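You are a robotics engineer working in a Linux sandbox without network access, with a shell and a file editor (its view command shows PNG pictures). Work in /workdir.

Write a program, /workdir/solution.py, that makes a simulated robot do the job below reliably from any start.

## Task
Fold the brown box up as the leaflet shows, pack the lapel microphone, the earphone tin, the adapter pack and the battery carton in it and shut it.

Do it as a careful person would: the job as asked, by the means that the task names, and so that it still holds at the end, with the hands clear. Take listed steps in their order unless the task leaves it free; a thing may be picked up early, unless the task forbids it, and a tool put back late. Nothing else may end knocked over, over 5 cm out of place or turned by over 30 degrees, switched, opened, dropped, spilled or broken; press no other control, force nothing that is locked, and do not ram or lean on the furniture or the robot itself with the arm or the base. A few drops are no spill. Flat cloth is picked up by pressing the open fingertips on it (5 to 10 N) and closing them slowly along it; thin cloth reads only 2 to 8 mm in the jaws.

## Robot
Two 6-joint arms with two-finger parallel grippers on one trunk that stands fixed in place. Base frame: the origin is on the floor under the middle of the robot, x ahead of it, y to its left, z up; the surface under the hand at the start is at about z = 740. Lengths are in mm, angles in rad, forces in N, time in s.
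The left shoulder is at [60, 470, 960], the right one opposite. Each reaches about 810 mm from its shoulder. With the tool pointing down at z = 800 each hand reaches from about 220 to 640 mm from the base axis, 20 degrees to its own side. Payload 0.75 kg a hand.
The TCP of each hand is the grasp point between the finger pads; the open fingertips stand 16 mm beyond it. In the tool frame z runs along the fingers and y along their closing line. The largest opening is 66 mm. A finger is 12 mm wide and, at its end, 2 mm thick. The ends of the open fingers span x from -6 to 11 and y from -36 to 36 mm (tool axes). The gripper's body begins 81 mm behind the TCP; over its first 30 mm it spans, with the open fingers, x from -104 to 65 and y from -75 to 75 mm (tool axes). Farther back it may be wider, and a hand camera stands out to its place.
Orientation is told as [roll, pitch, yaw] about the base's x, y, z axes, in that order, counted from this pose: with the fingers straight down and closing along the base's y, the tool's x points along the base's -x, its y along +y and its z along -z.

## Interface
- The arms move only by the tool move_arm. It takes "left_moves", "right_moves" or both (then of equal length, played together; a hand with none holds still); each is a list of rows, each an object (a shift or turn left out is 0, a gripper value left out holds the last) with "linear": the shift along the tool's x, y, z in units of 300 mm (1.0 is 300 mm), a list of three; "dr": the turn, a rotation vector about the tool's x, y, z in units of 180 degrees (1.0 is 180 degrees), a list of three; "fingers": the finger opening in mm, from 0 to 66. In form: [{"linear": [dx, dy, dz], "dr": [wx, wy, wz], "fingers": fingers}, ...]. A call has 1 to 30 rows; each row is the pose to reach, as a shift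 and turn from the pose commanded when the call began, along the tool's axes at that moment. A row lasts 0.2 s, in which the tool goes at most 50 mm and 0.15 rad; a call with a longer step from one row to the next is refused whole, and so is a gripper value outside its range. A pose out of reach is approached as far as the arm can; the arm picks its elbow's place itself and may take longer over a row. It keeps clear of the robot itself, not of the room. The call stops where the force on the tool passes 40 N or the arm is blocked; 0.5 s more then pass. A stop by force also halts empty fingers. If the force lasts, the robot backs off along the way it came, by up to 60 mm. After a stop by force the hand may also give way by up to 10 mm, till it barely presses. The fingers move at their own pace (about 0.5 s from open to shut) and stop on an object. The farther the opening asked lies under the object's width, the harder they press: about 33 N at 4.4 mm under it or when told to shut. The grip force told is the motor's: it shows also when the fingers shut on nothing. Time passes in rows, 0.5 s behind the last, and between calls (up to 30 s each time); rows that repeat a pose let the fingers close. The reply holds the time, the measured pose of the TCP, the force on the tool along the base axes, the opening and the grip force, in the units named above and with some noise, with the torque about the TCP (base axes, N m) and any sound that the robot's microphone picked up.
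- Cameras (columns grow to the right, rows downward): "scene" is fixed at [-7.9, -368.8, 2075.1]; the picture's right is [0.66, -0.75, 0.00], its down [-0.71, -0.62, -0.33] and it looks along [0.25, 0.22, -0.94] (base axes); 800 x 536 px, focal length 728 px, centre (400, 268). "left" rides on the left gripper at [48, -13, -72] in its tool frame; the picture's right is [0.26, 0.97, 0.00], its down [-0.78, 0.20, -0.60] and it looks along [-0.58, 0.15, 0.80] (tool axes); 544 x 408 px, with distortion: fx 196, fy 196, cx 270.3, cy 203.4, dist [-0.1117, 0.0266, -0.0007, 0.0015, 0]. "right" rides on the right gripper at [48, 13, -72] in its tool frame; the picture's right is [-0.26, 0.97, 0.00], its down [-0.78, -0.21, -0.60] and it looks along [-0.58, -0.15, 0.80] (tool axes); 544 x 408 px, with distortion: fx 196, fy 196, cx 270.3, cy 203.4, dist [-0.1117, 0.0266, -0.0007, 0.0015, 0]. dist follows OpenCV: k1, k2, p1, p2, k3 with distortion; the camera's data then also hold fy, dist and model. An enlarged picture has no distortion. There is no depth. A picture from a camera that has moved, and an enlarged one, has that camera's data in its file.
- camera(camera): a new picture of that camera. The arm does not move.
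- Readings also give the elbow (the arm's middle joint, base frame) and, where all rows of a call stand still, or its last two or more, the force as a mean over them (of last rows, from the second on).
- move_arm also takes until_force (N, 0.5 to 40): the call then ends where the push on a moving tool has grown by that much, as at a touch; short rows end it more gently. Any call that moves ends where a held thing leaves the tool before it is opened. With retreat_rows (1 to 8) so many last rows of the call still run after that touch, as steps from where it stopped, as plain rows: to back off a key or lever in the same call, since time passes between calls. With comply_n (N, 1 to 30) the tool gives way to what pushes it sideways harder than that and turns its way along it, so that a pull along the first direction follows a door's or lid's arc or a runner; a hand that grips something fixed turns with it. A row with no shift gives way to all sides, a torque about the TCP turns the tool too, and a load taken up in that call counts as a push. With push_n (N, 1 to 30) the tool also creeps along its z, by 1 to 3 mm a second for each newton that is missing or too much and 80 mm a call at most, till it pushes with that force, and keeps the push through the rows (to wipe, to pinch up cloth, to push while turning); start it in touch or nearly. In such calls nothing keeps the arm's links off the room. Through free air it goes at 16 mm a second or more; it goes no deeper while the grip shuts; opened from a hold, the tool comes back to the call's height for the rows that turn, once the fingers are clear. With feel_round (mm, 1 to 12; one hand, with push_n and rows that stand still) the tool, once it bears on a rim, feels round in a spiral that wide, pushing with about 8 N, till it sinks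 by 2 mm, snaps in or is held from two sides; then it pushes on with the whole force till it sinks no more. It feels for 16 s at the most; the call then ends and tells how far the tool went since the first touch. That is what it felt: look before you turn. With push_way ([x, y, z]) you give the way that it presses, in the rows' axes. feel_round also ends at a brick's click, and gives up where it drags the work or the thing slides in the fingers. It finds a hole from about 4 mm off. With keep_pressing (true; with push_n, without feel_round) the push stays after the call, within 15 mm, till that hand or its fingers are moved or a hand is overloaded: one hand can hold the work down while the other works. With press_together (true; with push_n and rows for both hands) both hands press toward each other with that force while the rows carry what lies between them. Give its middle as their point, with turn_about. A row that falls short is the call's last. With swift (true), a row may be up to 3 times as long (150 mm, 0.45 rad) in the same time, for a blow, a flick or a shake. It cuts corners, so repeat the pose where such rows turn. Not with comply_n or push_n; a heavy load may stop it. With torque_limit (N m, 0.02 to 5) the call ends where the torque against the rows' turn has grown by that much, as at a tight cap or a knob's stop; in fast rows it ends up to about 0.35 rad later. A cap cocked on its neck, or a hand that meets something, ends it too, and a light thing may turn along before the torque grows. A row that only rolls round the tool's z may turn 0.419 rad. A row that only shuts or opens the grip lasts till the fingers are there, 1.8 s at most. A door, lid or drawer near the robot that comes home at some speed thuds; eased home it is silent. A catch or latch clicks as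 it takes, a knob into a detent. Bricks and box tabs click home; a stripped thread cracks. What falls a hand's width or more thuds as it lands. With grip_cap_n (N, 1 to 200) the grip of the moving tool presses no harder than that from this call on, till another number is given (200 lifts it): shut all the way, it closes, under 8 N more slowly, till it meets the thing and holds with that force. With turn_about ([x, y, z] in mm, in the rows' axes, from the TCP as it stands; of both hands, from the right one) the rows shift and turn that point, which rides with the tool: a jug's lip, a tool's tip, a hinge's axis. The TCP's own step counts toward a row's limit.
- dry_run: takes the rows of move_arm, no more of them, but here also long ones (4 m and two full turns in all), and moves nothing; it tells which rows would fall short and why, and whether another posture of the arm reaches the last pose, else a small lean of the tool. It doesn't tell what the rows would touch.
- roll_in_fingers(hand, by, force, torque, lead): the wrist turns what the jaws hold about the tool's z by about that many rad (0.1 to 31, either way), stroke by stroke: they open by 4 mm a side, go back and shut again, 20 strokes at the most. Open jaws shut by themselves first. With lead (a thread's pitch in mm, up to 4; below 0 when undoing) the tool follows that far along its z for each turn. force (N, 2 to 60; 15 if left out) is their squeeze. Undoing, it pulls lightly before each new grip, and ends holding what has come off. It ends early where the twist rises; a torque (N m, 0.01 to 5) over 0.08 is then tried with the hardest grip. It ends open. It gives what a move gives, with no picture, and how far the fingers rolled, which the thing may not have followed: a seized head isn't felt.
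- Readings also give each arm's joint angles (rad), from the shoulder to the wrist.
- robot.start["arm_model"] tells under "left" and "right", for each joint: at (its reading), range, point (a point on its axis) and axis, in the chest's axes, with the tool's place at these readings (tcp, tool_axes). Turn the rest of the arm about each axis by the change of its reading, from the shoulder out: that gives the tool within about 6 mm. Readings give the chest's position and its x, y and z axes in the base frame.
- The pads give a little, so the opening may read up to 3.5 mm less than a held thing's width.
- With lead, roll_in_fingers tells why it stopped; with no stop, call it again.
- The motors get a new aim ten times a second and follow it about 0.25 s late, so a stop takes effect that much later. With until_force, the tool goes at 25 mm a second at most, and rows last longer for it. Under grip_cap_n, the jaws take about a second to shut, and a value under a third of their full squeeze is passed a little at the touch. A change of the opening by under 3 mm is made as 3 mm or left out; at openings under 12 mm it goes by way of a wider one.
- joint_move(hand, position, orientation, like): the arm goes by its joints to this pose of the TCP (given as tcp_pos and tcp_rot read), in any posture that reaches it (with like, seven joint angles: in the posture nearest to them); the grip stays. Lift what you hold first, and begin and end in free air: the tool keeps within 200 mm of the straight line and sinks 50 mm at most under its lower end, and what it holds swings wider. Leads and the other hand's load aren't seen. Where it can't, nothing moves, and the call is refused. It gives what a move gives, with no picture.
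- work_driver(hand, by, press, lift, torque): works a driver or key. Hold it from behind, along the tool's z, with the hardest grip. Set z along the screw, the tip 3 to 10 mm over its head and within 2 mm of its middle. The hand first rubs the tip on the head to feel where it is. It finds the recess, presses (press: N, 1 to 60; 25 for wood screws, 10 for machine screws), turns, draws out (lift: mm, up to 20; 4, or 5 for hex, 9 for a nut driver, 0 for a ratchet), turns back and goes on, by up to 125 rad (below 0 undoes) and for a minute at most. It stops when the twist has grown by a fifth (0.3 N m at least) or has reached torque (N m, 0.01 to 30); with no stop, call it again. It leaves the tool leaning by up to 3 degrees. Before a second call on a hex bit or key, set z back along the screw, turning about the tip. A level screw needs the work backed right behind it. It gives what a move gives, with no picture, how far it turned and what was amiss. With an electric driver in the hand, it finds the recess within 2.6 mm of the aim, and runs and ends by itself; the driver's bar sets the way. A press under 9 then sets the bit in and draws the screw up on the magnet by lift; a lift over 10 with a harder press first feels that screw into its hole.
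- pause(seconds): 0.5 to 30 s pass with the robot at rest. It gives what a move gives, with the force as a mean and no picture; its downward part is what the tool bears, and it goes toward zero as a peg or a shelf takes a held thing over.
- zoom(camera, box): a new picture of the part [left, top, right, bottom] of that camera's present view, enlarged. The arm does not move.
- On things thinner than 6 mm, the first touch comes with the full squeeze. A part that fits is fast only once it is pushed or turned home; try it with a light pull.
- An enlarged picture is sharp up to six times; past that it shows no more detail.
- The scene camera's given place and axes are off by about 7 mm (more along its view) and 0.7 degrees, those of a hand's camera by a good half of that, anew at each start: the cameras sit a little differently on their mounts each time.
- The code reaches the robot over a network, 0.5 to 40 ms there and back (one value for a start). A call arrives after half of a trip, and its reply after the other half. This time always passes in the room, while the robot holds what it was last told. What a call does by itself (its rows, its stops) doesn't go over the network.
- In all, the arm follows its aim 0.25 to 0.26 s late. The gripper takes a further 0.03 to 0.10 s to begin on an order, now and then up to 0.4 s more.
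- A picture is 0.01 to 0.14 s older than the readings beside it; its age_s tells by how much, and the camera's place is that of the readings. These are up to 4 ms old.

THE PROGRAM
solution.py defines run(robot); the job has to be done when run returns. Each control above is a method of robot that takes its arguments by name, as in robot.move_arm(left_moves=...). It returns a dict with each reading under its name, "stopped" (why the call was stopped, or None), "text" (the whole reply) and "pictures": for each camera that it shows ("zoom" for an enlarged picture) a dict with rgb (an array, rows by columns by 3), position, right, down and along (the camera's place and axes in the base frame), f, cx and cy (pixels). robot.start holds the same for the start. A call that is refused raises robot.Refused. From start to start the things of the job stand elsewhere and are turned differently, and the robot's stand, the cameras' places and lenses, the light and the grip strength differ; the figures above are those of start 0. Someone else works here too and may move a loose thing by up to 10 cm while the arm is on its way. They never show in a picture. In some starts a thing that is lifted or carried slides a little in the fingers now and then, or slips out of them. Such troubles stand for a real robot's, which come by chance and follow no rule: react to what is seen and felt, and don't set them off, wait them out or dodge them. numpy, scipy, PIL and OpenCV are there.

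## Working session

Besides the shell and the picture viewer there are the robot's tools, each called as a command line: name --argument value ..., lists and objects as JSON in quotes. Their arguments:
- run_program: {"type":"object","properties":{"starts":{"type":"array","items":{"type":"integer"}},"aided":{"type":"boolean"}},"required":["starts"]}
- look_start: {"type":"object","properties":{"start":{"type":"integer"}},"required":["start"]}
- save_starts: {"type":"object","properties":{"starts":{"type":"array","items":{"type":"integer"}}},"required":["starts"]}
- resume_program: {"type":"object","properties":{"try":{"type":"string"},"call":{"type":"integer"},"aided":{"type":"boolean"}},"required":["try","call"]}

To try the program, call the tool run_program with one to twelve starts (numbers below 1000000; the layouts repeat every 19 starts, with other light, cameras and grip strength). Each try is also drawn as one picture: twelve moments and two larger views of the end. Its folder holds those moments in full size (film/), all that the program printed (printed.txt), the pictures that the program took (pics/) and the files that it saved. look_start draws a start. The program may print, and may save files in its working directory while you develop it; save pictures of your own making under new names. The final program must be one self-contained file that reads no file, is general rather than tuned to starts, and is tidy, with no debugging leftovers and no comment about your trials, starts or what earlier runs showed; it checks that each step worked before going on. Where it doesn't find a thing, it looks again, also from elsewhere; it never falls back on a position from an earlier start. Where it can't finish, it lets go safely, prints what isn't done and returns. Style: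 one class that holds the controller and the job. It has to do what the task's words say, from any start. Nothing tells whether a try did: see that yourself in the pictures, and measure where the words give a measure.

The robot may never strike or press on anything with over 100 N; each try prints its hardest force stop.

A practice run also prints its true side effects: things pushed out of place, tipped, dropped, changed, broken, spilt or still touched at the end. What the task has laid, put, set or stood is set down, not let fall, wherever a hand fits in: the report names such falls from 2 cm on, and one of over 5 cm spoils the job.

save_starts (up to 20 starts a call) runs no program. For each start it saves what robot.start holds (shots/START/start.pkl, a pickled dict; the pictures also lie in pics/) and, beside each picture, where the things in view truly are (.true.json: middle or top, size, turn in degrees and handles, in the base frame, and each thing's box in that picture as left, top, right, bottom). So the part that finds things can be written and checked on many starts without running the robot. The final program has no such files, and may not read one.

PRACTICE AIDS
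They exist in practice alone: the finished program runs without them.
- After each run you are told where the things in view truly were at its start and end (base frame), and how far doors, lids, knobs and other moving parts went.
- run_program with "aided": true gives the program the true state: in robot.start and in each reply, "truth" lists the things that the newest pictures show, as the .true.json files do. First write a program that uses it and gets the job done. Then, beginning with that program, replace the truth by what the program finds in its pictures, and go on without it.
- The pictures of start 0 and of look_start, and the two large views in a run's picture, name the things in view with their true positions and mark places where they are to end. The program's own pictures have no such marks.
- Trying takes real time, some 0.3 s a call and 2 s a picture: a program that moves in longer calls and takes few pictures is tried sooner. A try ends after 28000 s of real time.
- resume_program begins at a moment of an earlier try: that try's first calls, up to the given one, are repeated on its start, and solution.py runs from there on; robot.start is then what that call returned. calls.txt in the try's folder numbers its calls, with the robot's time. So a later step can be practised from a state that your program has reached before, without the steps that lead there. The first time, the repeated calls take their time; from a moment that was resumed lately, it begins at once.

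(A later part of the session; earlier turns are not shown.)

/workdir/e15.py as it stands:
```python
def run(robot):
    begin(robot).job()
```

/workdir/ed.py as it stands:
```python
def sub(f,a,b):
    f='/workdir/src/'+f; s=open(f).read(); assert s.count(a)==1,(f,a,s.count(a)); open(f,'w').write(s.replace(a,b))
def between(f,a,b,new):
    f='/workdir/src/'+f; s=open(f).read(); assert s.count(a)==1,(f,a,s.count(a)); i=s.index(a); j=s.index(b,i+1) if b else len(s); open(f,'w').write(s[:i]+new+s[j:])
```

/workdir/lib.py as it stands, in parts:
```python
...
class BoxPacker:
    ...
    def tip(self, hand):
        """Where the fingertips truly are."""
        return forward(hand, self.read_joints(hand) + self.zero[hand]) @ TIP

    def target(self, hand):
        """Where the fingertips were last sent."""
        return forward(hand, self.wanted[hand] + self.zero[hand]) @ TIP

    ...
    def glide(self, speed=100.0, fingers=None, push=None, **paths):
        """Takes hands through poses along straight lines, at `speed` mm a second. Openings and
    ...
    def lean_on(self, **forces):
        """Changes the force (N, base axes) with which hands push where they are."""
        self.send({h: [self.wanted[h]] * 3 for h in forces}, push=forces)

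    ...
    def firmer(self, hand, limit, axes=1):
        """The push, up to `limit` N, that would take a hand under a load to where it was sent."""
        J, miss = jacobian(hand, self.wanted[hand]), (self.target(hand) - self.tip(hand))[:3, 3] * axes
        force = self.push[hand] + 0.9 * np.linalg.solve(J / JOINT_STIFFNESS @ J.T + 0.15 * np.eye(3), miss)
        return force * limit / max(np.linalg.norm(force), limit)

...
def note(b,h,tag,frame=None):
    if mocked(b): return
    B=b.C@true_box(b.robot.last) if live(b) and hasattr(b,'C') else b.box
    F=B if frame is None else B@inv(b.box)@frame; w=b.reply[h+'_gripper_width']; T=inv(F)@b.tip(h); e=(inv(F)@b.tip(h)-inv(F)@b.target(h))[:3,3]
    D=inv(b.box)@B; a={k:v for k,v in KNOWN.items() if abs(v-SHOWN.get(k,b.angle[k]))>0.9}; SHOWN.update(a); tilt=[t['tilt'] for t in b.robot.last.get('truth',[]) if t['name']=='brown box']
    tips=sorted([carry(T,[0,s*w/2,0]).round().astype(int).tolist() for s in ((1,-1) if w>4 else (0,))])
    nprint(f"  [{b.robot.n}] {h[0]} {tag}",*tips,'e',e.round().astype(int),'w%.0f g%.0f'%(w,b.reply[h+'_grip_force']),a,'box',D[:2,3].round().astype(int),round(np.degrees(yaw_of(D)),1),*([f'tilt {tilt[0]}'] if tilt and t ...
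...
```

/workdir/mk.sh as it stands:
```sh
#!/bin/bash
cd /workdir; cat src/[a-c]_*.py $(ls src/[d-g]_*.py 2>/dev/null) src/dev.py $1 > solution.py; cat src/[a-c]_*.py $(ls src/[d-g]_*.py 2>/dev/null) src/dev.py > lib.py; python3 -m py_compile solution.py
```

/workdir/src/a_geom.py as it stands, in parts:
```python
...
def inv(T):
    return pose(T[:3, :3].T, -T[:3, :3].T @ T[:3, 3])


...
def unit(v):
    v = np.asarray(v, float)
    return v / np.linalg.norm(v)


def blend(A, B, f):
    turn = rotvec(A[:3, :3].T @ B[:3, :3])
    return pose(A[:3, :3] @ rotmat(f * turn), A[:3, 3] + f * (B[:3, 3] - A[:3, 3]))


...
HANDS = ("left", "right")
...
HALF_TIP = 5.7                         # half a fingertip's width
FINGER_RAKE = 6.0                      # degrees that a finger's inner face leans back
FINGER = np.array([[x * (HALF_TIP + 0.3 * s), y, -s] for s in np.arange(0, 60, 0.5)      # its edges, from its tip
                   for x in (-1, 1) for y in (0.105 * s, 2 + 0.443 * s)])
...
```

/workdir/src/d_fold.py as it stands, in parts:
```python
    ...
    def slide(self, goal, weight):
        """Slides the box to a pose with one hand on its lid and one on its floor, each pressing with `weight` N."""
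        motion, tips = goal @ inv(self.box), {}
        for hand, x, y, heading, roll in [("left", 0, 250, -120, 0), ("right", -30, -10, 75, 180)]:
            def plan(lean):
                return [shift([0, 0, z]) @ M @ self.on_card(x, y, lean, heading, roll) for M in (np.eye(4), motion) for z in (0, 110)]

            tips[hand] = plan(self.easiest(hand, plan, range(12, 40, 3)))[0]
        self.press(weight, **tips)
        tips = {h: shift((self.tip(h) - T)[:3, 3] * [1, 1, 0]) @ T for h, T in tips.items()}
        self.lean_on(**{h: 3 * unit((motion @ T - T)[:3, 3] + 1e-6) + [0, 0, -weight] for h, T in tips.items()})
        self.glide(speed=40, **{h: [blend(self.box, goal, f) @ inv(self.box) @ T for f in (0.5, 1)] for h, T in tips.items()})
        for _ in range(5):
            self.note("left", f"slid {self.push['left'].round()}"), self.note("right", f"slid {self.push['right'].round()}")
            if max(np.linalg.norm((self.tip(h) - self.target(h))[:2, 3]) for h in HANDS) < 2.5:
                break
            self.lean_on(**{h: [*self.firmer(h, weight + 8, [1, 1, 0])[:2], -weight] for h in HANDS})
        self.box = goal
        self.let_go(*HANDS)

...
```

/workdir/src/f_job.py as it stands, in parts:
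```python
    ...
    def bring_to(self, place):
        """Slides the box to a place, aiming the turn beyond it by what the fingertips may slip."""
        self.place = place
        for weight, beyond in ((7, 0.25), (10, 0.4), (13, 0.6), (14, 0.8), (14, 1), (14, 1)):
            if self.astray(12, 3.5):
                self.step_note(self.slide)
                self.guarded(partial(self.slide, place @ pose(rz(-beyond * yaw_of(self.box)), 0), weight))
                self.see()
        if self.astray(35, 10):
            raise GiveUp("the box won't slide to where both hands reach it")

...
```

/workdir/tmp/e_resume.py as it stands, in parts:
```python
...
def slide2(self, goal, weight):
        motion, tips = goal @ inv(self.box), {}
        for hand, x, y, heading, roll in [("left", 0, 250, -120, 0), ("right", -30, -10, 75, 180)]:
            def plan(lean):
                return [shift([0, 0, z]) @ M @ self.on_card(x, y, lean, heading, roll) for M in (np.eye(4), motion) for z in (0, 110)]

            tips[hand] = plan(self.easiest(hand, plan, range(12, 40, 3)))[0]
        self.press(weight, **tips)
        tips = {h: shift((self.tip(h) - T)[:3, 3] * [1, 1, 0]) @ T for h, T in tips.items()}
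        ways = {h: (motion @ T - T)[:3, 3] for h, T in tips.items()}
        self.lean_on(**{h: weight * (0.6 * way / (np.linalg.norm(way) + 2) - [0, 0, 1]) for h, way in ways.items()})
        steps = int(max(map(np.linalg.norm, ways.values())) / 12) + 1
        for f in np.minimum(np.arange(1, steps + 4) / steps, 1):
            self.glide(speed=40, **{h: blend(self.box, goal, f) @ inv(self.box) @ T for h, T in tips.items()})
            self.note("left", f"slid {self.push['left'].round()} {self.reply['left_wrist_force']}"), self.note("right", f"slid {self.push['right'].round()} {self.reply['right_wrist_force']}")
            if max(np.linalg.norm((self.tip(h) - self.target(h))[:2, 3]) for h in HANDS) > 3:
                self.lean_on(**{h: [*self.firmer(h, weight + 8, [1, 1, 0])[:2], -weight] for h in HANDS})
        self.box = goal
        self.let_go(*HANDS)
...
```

resume_program --try "069_start137" --call 274 --aided true

```text
start 137: the program ran to its end; ended at 936 s after 293 calls; force stops 3, the hardest at 40 N; side effects: none; picture: runs/070_start137/film.png
truly, at the start (base frame, mm): brown box middle [445.0, 37.0, 741.0], turned -2.0 degrees; lapel microphone middle [551.0, -291.0, 754.0], turned -91.0 degrees; brown box inside top [445.0, 38.0, 743.0], turned -2.0 degrees; earphone tin middle [470.0, -286.0, 754.0], turned -94.0 degrees; adapter pack middle [396.0, -281.0, 754.0], turned -97.0 degrees; battery carton middle [329.0, -276.0, 753.0], turned -90.0 degrees; brown box left side middle [324.0, 40.0, 741.0], turned to 0.0 degrees (shut 90.0, open 0.0); brown box left front ear middle [321.0, -77.0, 741.0], turned to -0.0 degrees (shut 90.0, open 0.0); brown box front wall middle [442.0, -80.0, 741.0], turned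 to -0.0 degrees (shut 90.0, open 0.0); goods tray middle [444.0, -284.0, 745.0], turned -94.0 degrees; brown box wall top middle [441.0, -107.0, 741.0], turned to -0.0 degrees (shut 90.0, open 0.0); brown box left back ear middle [328.0, 156.0, 741.0], turned to 0.0 degrees (shut 90.0, open 0.0); brown box inner wall middle [440.0, -135.0, 741.0], turned to 0.0 degrees (shut 90.0, open 0.0); brown box back wall middle [449.0, 153.0, 741.0], turned to -0.0 degrees (shut 90.0, open 0.0); brown box right side middle [566.0, 33.0, 741.0], turned to 0.0 degrees (shut 90.0, open 0.0); brown box right front ear middle [563.0, -84.0, 741.0], turned to -0.0 degrees (shut 90.0, open 0.0)
truly, at the end (base frame, mm): brown box middle [428.0, 88.0, 741.0], turned 6.0 degrees; lapel microphone middle [551.0, -294.0, 754.0], turned -89.0 degrees; brown box inside top [428.0, 89.0, 743.0], turned 6.0 degrees; earphone tin middle [470.0, -291.0, 754.0], turned -92.0 degrees; adapter pack middle [395.0, -288.0, 754.0], turned -95.0 degrees; battery carton middle [328.0, -285.0, 753.0], turned -88.0 degrees; brown box lid flap middle [392.0, 419.0, 742.0], turned to 0.5 degrees (shut 90.0, open 0.0); brown box left lid wing middle [293.0, 305.0, 742.0], turned to 0.5 degrees (shut 90.0, open 0.0); brown box lid middle [404.0, 314.0, 741.0], turned to 0.0 degrees (shut 90.0, open 0.0); goods tray middle [443.0, -290.0, 745.0], turned -92.0 degrees; brown box right lid wing middle [514.0, 329.0, 742.0], turned to 0.5 degrees (shut 90.0, open 0.0); brown box left back ear middle [349.0, 169.0, 767.0], turned to 86.6 degrees (shut 90.0, open 0.0); brown box back wall middle [416.0, 203.0, 741.0], turned to -0.0 degrees (shut 90.0, open 0.0)
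truly, parts that move: brown box left side turns from 90 (shut) to 0 (open) degrees: 0 at the start, 0 to 158.6 on the way, 88.5 at the end; brown box left front ear turns from 90 (shut) to 0 (open) degrees: -0 at the start, -70.9 to 144.9 on the way, 85.2 at the end; brown box front wall turns from 90 (shut) to 0 (open) degrees: -0 at the start, -0.1 to 0.1 on the way, 0 at the end; brown box wall top turns from 90 (shut) to 0 (open) degrees: -0 at the start, -0 to 0.4 on the way, 0.2 at the end; brown box left back ear turns from 90 (shut) to 0 (open) degrees: 0 at the start, -70.8 to 147.5 on the way, 86.6 at the end; brown box inner wall turns from 90 (shut) to 0 (open) degrees: 0 at the start, 0 to 0 on the way, -0 at the end; brown box back wall turns from 90 (shut) to 0 (open) degrees: -0 at the start, -0 to 0.2 on the way, -0 at the end; brown box right side turns from 90 (shut) to 0 (open) degrees: 0 at the start, 0 to 154.2 on the way, 87.2 at the end
```

```bash
cd /workdir && grep -E "heading|SEE|STOP" runs/070_start137/out.txt | cut -c1-46; awk '/heading slide2/{c++} c>=1 && c<=3' runs/070_start137/notes.txt | grep -E "slid|STOP" | grep -v SEE| cut -c1-130 | head -60
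```

```text
heading slide goal -1.5 0
STOP 283 stopped in row 4 (left hand): the for
SEE 294 slide [438.  88.] 5.1 {'near side': 88
heading slide goal 9 0
SEE 312 slide [427.  87.] 7.6 {'near side': 87
heading slide goal -1.5 0
STOP 320 stopped in row 3 (left hand): the for
SEE 331 slide [428.  88.] 7.2 {'near side': 88
heading slide goal 9 0
SEE 343 slide [429.  90.] 8.2 {'near side': 88
heading slide goal -1.5 0
STOP 351 stopped in row 6 (left hand): the for
SEE 362 slide [435.  89.] 4.0 {'near side': 88
heading slide goal 0 -140
SEE 380 slide [435. -36.] 0.9 {'near side': 88
heading slide goal 7 0
SEE 397 slide [435.  77.] 6.0 {'near side': 88
heading slide2 goal -1.5 0
SEE 416 slide [435.  88.] 0.0 {'near side': 88
heading slide2 goal 9 0
SEE 440 slide [428.  89.] 3.3 {'near side': 88
heading slide2 goal -1.5 0
SEE 463 slide [436.  90.] -0.2 {'near side': 8
heading slide2 goal 9 0
SEE 486 slide [429.  90.] 2.9 {'near side': 88
heading slide2 goal -1.5 0
SEE 508 slide [435.  89.] -0.4 {'near side': 8
heading slide2 goal 0 -140
SEE 542 slide [435. -37.] 0.5 {'near side': 88
heading slide2 goal 7 0
SEE 567 slide [433.  81.] 5.9 {'near side': 88
heading slide2 goal -1.5 0
  [405] l slid [ 3.  2. -7.] [-12.7, -0.4, 18.0] [-6, 247, 5] e [-3 -2  1] w0 g19 {} box [2 2] -1.0
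  [405] r slid [-1.  4. -7.] [-6.2, -14.4, 9.9] [-30, -1, 5] e [ 3 -1  0] w0 g20 {} box [2 2] -1.0
  [407] l slid [ 6.  3. -7.] [-14.3, -0.7, 16.8] [-5, 247, 5] e [-1 -2  1] w0 g19 {} box [3 5] -3.5
  [407] r slid [-2.  3. -7.] [-3.2, -10.7, 6.8] [-32, 0, 5] e [3 0 0] w0 g19 {} box [3 5] -3.5
  [408] l slid [ 6.  3. -7.] [-11.7, -2.0, 12.6] [-5, 248, 5] e [-1 -1  1] w0 g19 {} box [ 2 10] -5.8
  [408] r slid [-2.  3. -7.] [-4.3, -11.3, 9.1] [-34, 0, 5] e [1 0 0] w0 g20 {} box [ 2 10] -5.8
  [409] l slid [ 6.  3. -7.] [-11.9, -0.9, 12.2] [-4, 248, 5] e [-1 -1  1] w0 g19 {} box [ 2 10] -5.8
  [409] r slid [-2.  3. -7.] [-3.2, -11.1, 9.1] [-34, 0, 5] e [1 0 0] w0 g19 {} box [ 2 10] -5.8
  [410] l slid [ 6.  3. -7.] [-11.1, -1.3, 12.1] [-4, 248, 5] e [ 0 -1  1] w0 g20 {} box [ 2 10] -5.8
  [410] r slid [-2.  3. -7.] [-5.3, -12.0, 8.9] [-34, 0, 5] e [1 0 0] w0 g20 {} box [ 2 10] -5.8
  [411] l slid [ 6.  3. -7.] [-11.5, -2.4, 13.2] [-4, 248, 5] e [ 0 -1  1] w0 g20 {} box [ 2 10] -5.9
  [411] r slid [-2.  3. -7.] [-4.2, -11.3, 9.5] [-34, 0, 5] e [1 0 0] w0 g19 {} box [ 2 10] -5.9
heading slide2 goal 9 0
  [425] l slid [-4. -0. -7.] [11.3, -0.8, 5.1] [-9, 247, 6] e [1 1 2] w0 g19 {} box [-2  1] 0.9
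  [425] r slid [-3. -2. -7.] [1.0, -2.3, 9.9] [-31, -4, 5] e [-1  1  0] w0 g19 {} box [-2  1] 0.9
  [426] l slid [-4. -0. -7.] [10.1, -0.6, 3.4] [-15, 247, 5] e [1 2 1] w0 g19 {} box [-3  2] 1.8
  [426] r slid [-3. -2. -7.] [1.4, 0.2, 9.5] [-31, -3, 5] e [-1  2  0] w0 g20 {} box [-3  2] 1.8
  [427] l slid [-4. -0. -7.] [11.7, -0.5, 3.4] [-21, 247, 6] e [0 2 2] w0 g19 {} box [-5  2] 2.6
  [427] r slid [-3. -2. -7.] [0.4, -0.8, 10.0] [-31, -4, 5] e [-2  2  0] w0 g20 {} box [-5  2] 2.6
  [429] l slid [-4. -1. -7.] [9.9, -0.4, 3.4] [-28, 247, 6] e [1 1 2] w0 g19 {} box [-6  1] 3.1
  [429] r slid [-3. -3. -7.] [0.6, 1.4, 9.8] [-31, -4, 5] e [-2  2  0] w0 g19 {} box [-6  1] 3.1
  [431] l slid [-4. -2. -7.] [9.2, -0.5, 3.3] [-29, 246, 5] e [-1  0  1] w0 g19 {} box [-6  1] 3.2
  [431] r slid [-3. -4. -7.] [-1.7, -1.2, 9.5] [-31, -4, 5] e [-3  2  0] w0 g19 {} box [-6  1] 3.2
  [433] l slid [-4. -2. -7.] [4.3, 0.6, 2.3] [-29, 246, 5] e [-2  0  1] w0 g20 {} box [-6  1] 3.3
  [433] r slid [-2. -4. -7.] [-0.8, 0.5, 9.6] [-31, -4, 5] e [-3  1  0] w0 g20 {} box [-6  1] 3.3
  [435] l slid [-2. -2. -7.] [1.1, 0.7, 3.4] [-30, 246, 5] e [-2  0  1] w0 g19 {} box [-6  1] 3.3
  [435] r slid [-2. -4. -7.] [-8.6, -8.4, 11.9] [-31, -4, 5] e [-3  1  0] w0 g20 {} box [-6  1] 3.3
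heading slide2 goal -1.5 0
  [449] l slid [ 4.  0. -7.] [-15.8, 2.9, 20.6] [-5, 249, 5] e [-4 -1  1] w0 g19 {} box [ 3 -1] -1.0
  [449] r slid [ 1.  2. -7.] [-5.7, -9.4, 8.6] [-31, -3, 5] e [ 2 -2  0] w0 g20 {} box [ 3 -1] -1.0
  [451] l slid [ 7.  0. -7.] [-12.2, 1.7, 12.5] [-3, 249, 6] e [0 1 2] w0 g20 {} box [7 0] -3.3
  [451] r slid [ 2.  4. -7.] [-7.1, -12.3, 7.7] [-32, -3, 5] e [4 0 0] w0 g19 {} box [7 0] -3.3
  [453] l slid [ 6. -0. -7.] [-9.7, 1.7, 9.7] [-4, 249, 5] e [1 1 1] w0 g19 {} box [8 0] -3.4
  [453] r slid [-1.  1. -7.] [-4.4, -10.9, 7.9] [-32, -3, 5] e [4 0 0] w0 g20 {} box [8 0] -3.4
  [455] l slid [ 6. -0. -7.] [-10.4, 2.0, 13.4] [-3, 249, 5] e [1 1 1] w0 g20 {} box [8 0] -3.4
  [455] r slid [-3. -2. -7.] [4.4, 1.4, 8.7] [-32, -3, 5] e [4 0 0] w0 g19 {} box [8 0] -3.4
  [457] l slid [ 5. -0. -7.] [-11.4, 1.4, 16.3] [-3, 249, 5] e [1 1 1] w0 g19 {} box [8 0] -3.4
  [457] r slid [-6. -5. -7.] [3.3, 0.3, 10.2] [-32, -3, 5] e [4 0 0] w0 g19 {} box [8 0] -3.4
```

```bash
cd /workdir && python3 - <<'E'
from ed import *
between('d_fold.py','''        self.lean_on(**{h: 3 * unit((motion''','''        self.box = goal''','''        ways = {h: (motion @ T - T)[:3, 3] for h, T in tips.items()}
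        self.lean_on(**{h: weight * (0.6 * way / (np.linalg.norm(way) + 2) - [0, 0, 1]) for h, way in ways.items()})
        for f in np.linspace(0, 1, int(max(map(np.linalg.norm, ways.values())) / 12) + 2)[1:]:
            self.glide(speed=40, **{h: blend(self.box, goal, f) @ inv(self.box) @ T for h, T in tips.items()})
            self.note("left", f"slid {self.push['left'].round()}"), self.note("right", f"slid {self.push['right'].round()}")
            for _ in range(1 if f < 1 else 3):
                if max(np.linalg.norm((self.tip(h) - self.target(h))[:2, 3]) for h in HANDS) > 3:
                    self.lean_on(**{h: [*self.firmer(h, weight + 8, [1, 1, 0])[:2], -weight] for h in HANDS})
''')
sub('d_fold.py','''each pressing with `weight` N."""''','''each pressing with
        `weight` N. It goes in short steps, as a fingertip that falls behind wedges itself on the table."""''')
sub('f_job.py','((7, 0.25), (10, 0.4), (13, 0.6)','((9, 0.25), (11, 0.4), (13, 0.6)')
sub('a_geom.py','''FINGER_RAKE = 6.0                      # degrees that a finger's inner face leans back
''','')
E
grep -B12 -A12 "finger has come" runs/069_start145/notes.txt | cut -c1-200
```

```text
  find 809 battery carton hand 0.09 [ -29. -196.] 179
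  easiest right (0, 0, -1) 0.3
  [816] r at battery carton [-55, -194, 9] [-5, -196, 9] e [-1  1  0] w50 g0 {} box [0 0] 0.1
  [824] r down [-53, 47, 9] [-22, 47, 9] e [-1  1  1] w31 g22 {} box [0 0] 0.1
SEE 828 fetch_battery_carton [447. -54.] -0.4 {'front wall': 89.5, 'wall top': 80.0, 'inner wall': 99.0, 'back wall': 37.1, 'flap': 62.6, 'near side': 90.0, 'near front ear': 89.5, 'near back ear': 87
  find 829 battery carton scene 0.41 [-38.  44.] -180
  find 830 lapel microphone scene 0.07 [ 195. -214.] 178
STEP fetch_lapel_microphone 830
  easiest right (20, 4, 1) 0.8
  find 832 lapel microphone hand 0.37 [ 194. -215.] 178
  easiest right (16, 4, -1) 0.2
  [840] r at lapel microphone [164, -210, 26] [230, -213, 31] e [ 3  2 18] w66 g0 {} box [0 0] 0.1
Backing off: a finger has come down on the lapel microphone
SEE 849 fetch_lapel_microphone [447. -54.] -0.4 {'front wall': 89.5, 'wall top': 80.0, 'inner wall': 99.0, 'back wall': 37.1, 'flap': 62.6, 'near side': 90.0, 'near front ear': 89.5, 'near back ear': 
  find 850 lapel microphone scene 0.07 [ 168. -201.] 176
STEP fetch_lapel_microphone 850
  easiest right (12, 0, 1) 1.7
  find 852 lapel microphone hand 0.07 [ 167. -202.] 176
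  easiest right (12, 0, 1) 2.4
  [857] r at lapel microphone [133, -198, 9] [198, -203, 9] e [-2 -1 -2] w66 g0 {} box [0 0] 0.1
  [865] r down [10, -26, 9] [55, -26, 9] e [-2 -2  0] w45 g22 {} box [0 0] 0.1
SEE 869 fetch_lapel_microphone [447. -54.] -0.4 {'front wall': 89.5, 'wall top': 80.0, 'inner wall': 99.0, 'back wall': 37.1, 'flap': 62.6, 'near side': 90.0, 'near front ear': 89.5, 'near back ear': 
  find 870 lapel microphone scene 0.11 [ 32. -28.] 179
  find 871 adapter pack scene 0.06 [  40. -201.] 171
STEP fetch_adapter_pack 871
```

View /workdir/runs/069_start145/film.png

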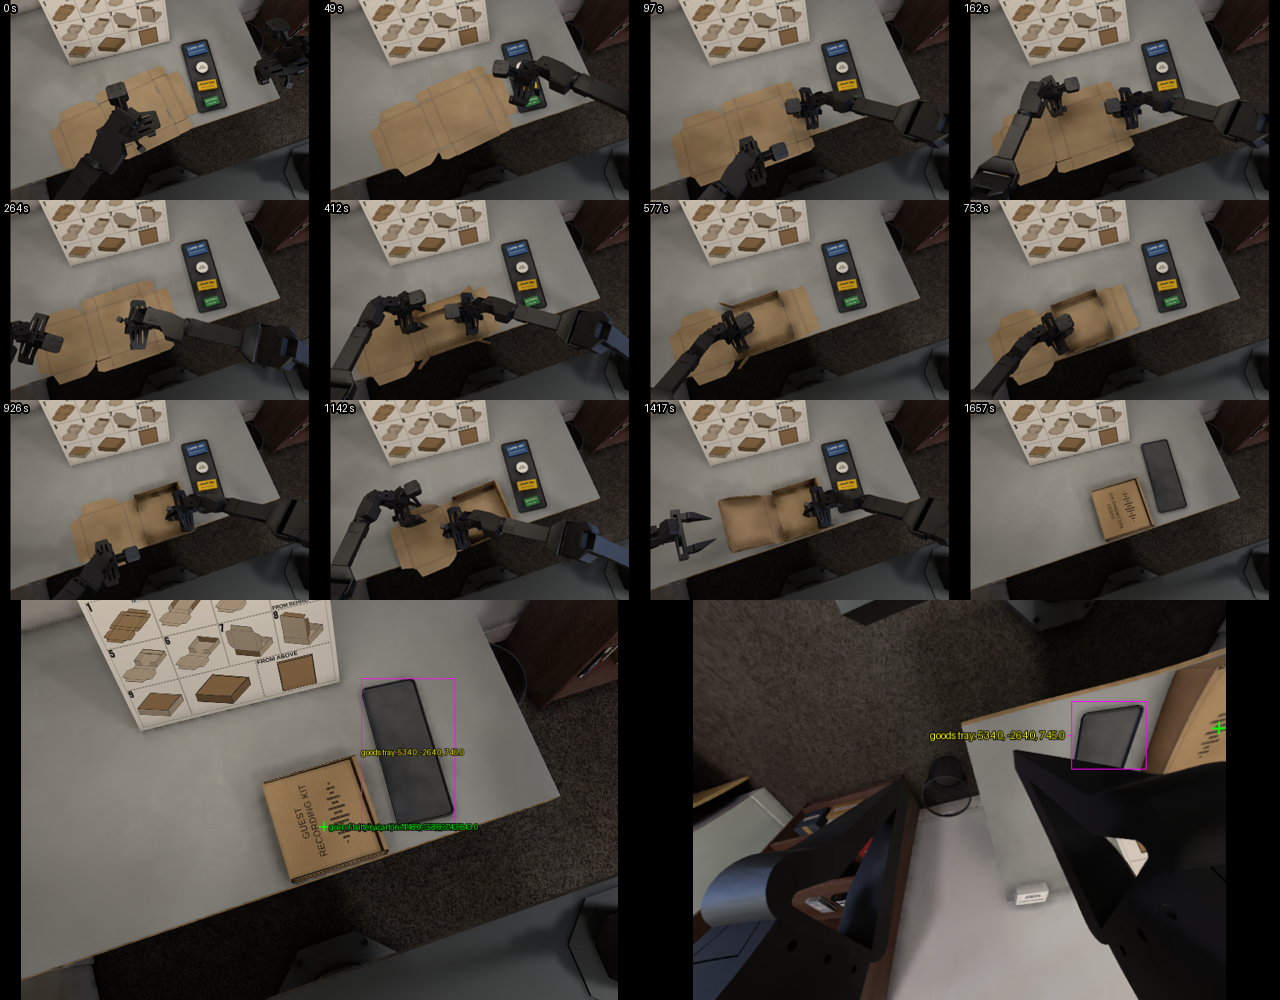

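```bash
cd /workdir && ./mk.sh e15.py
```

```text
(no output)
```

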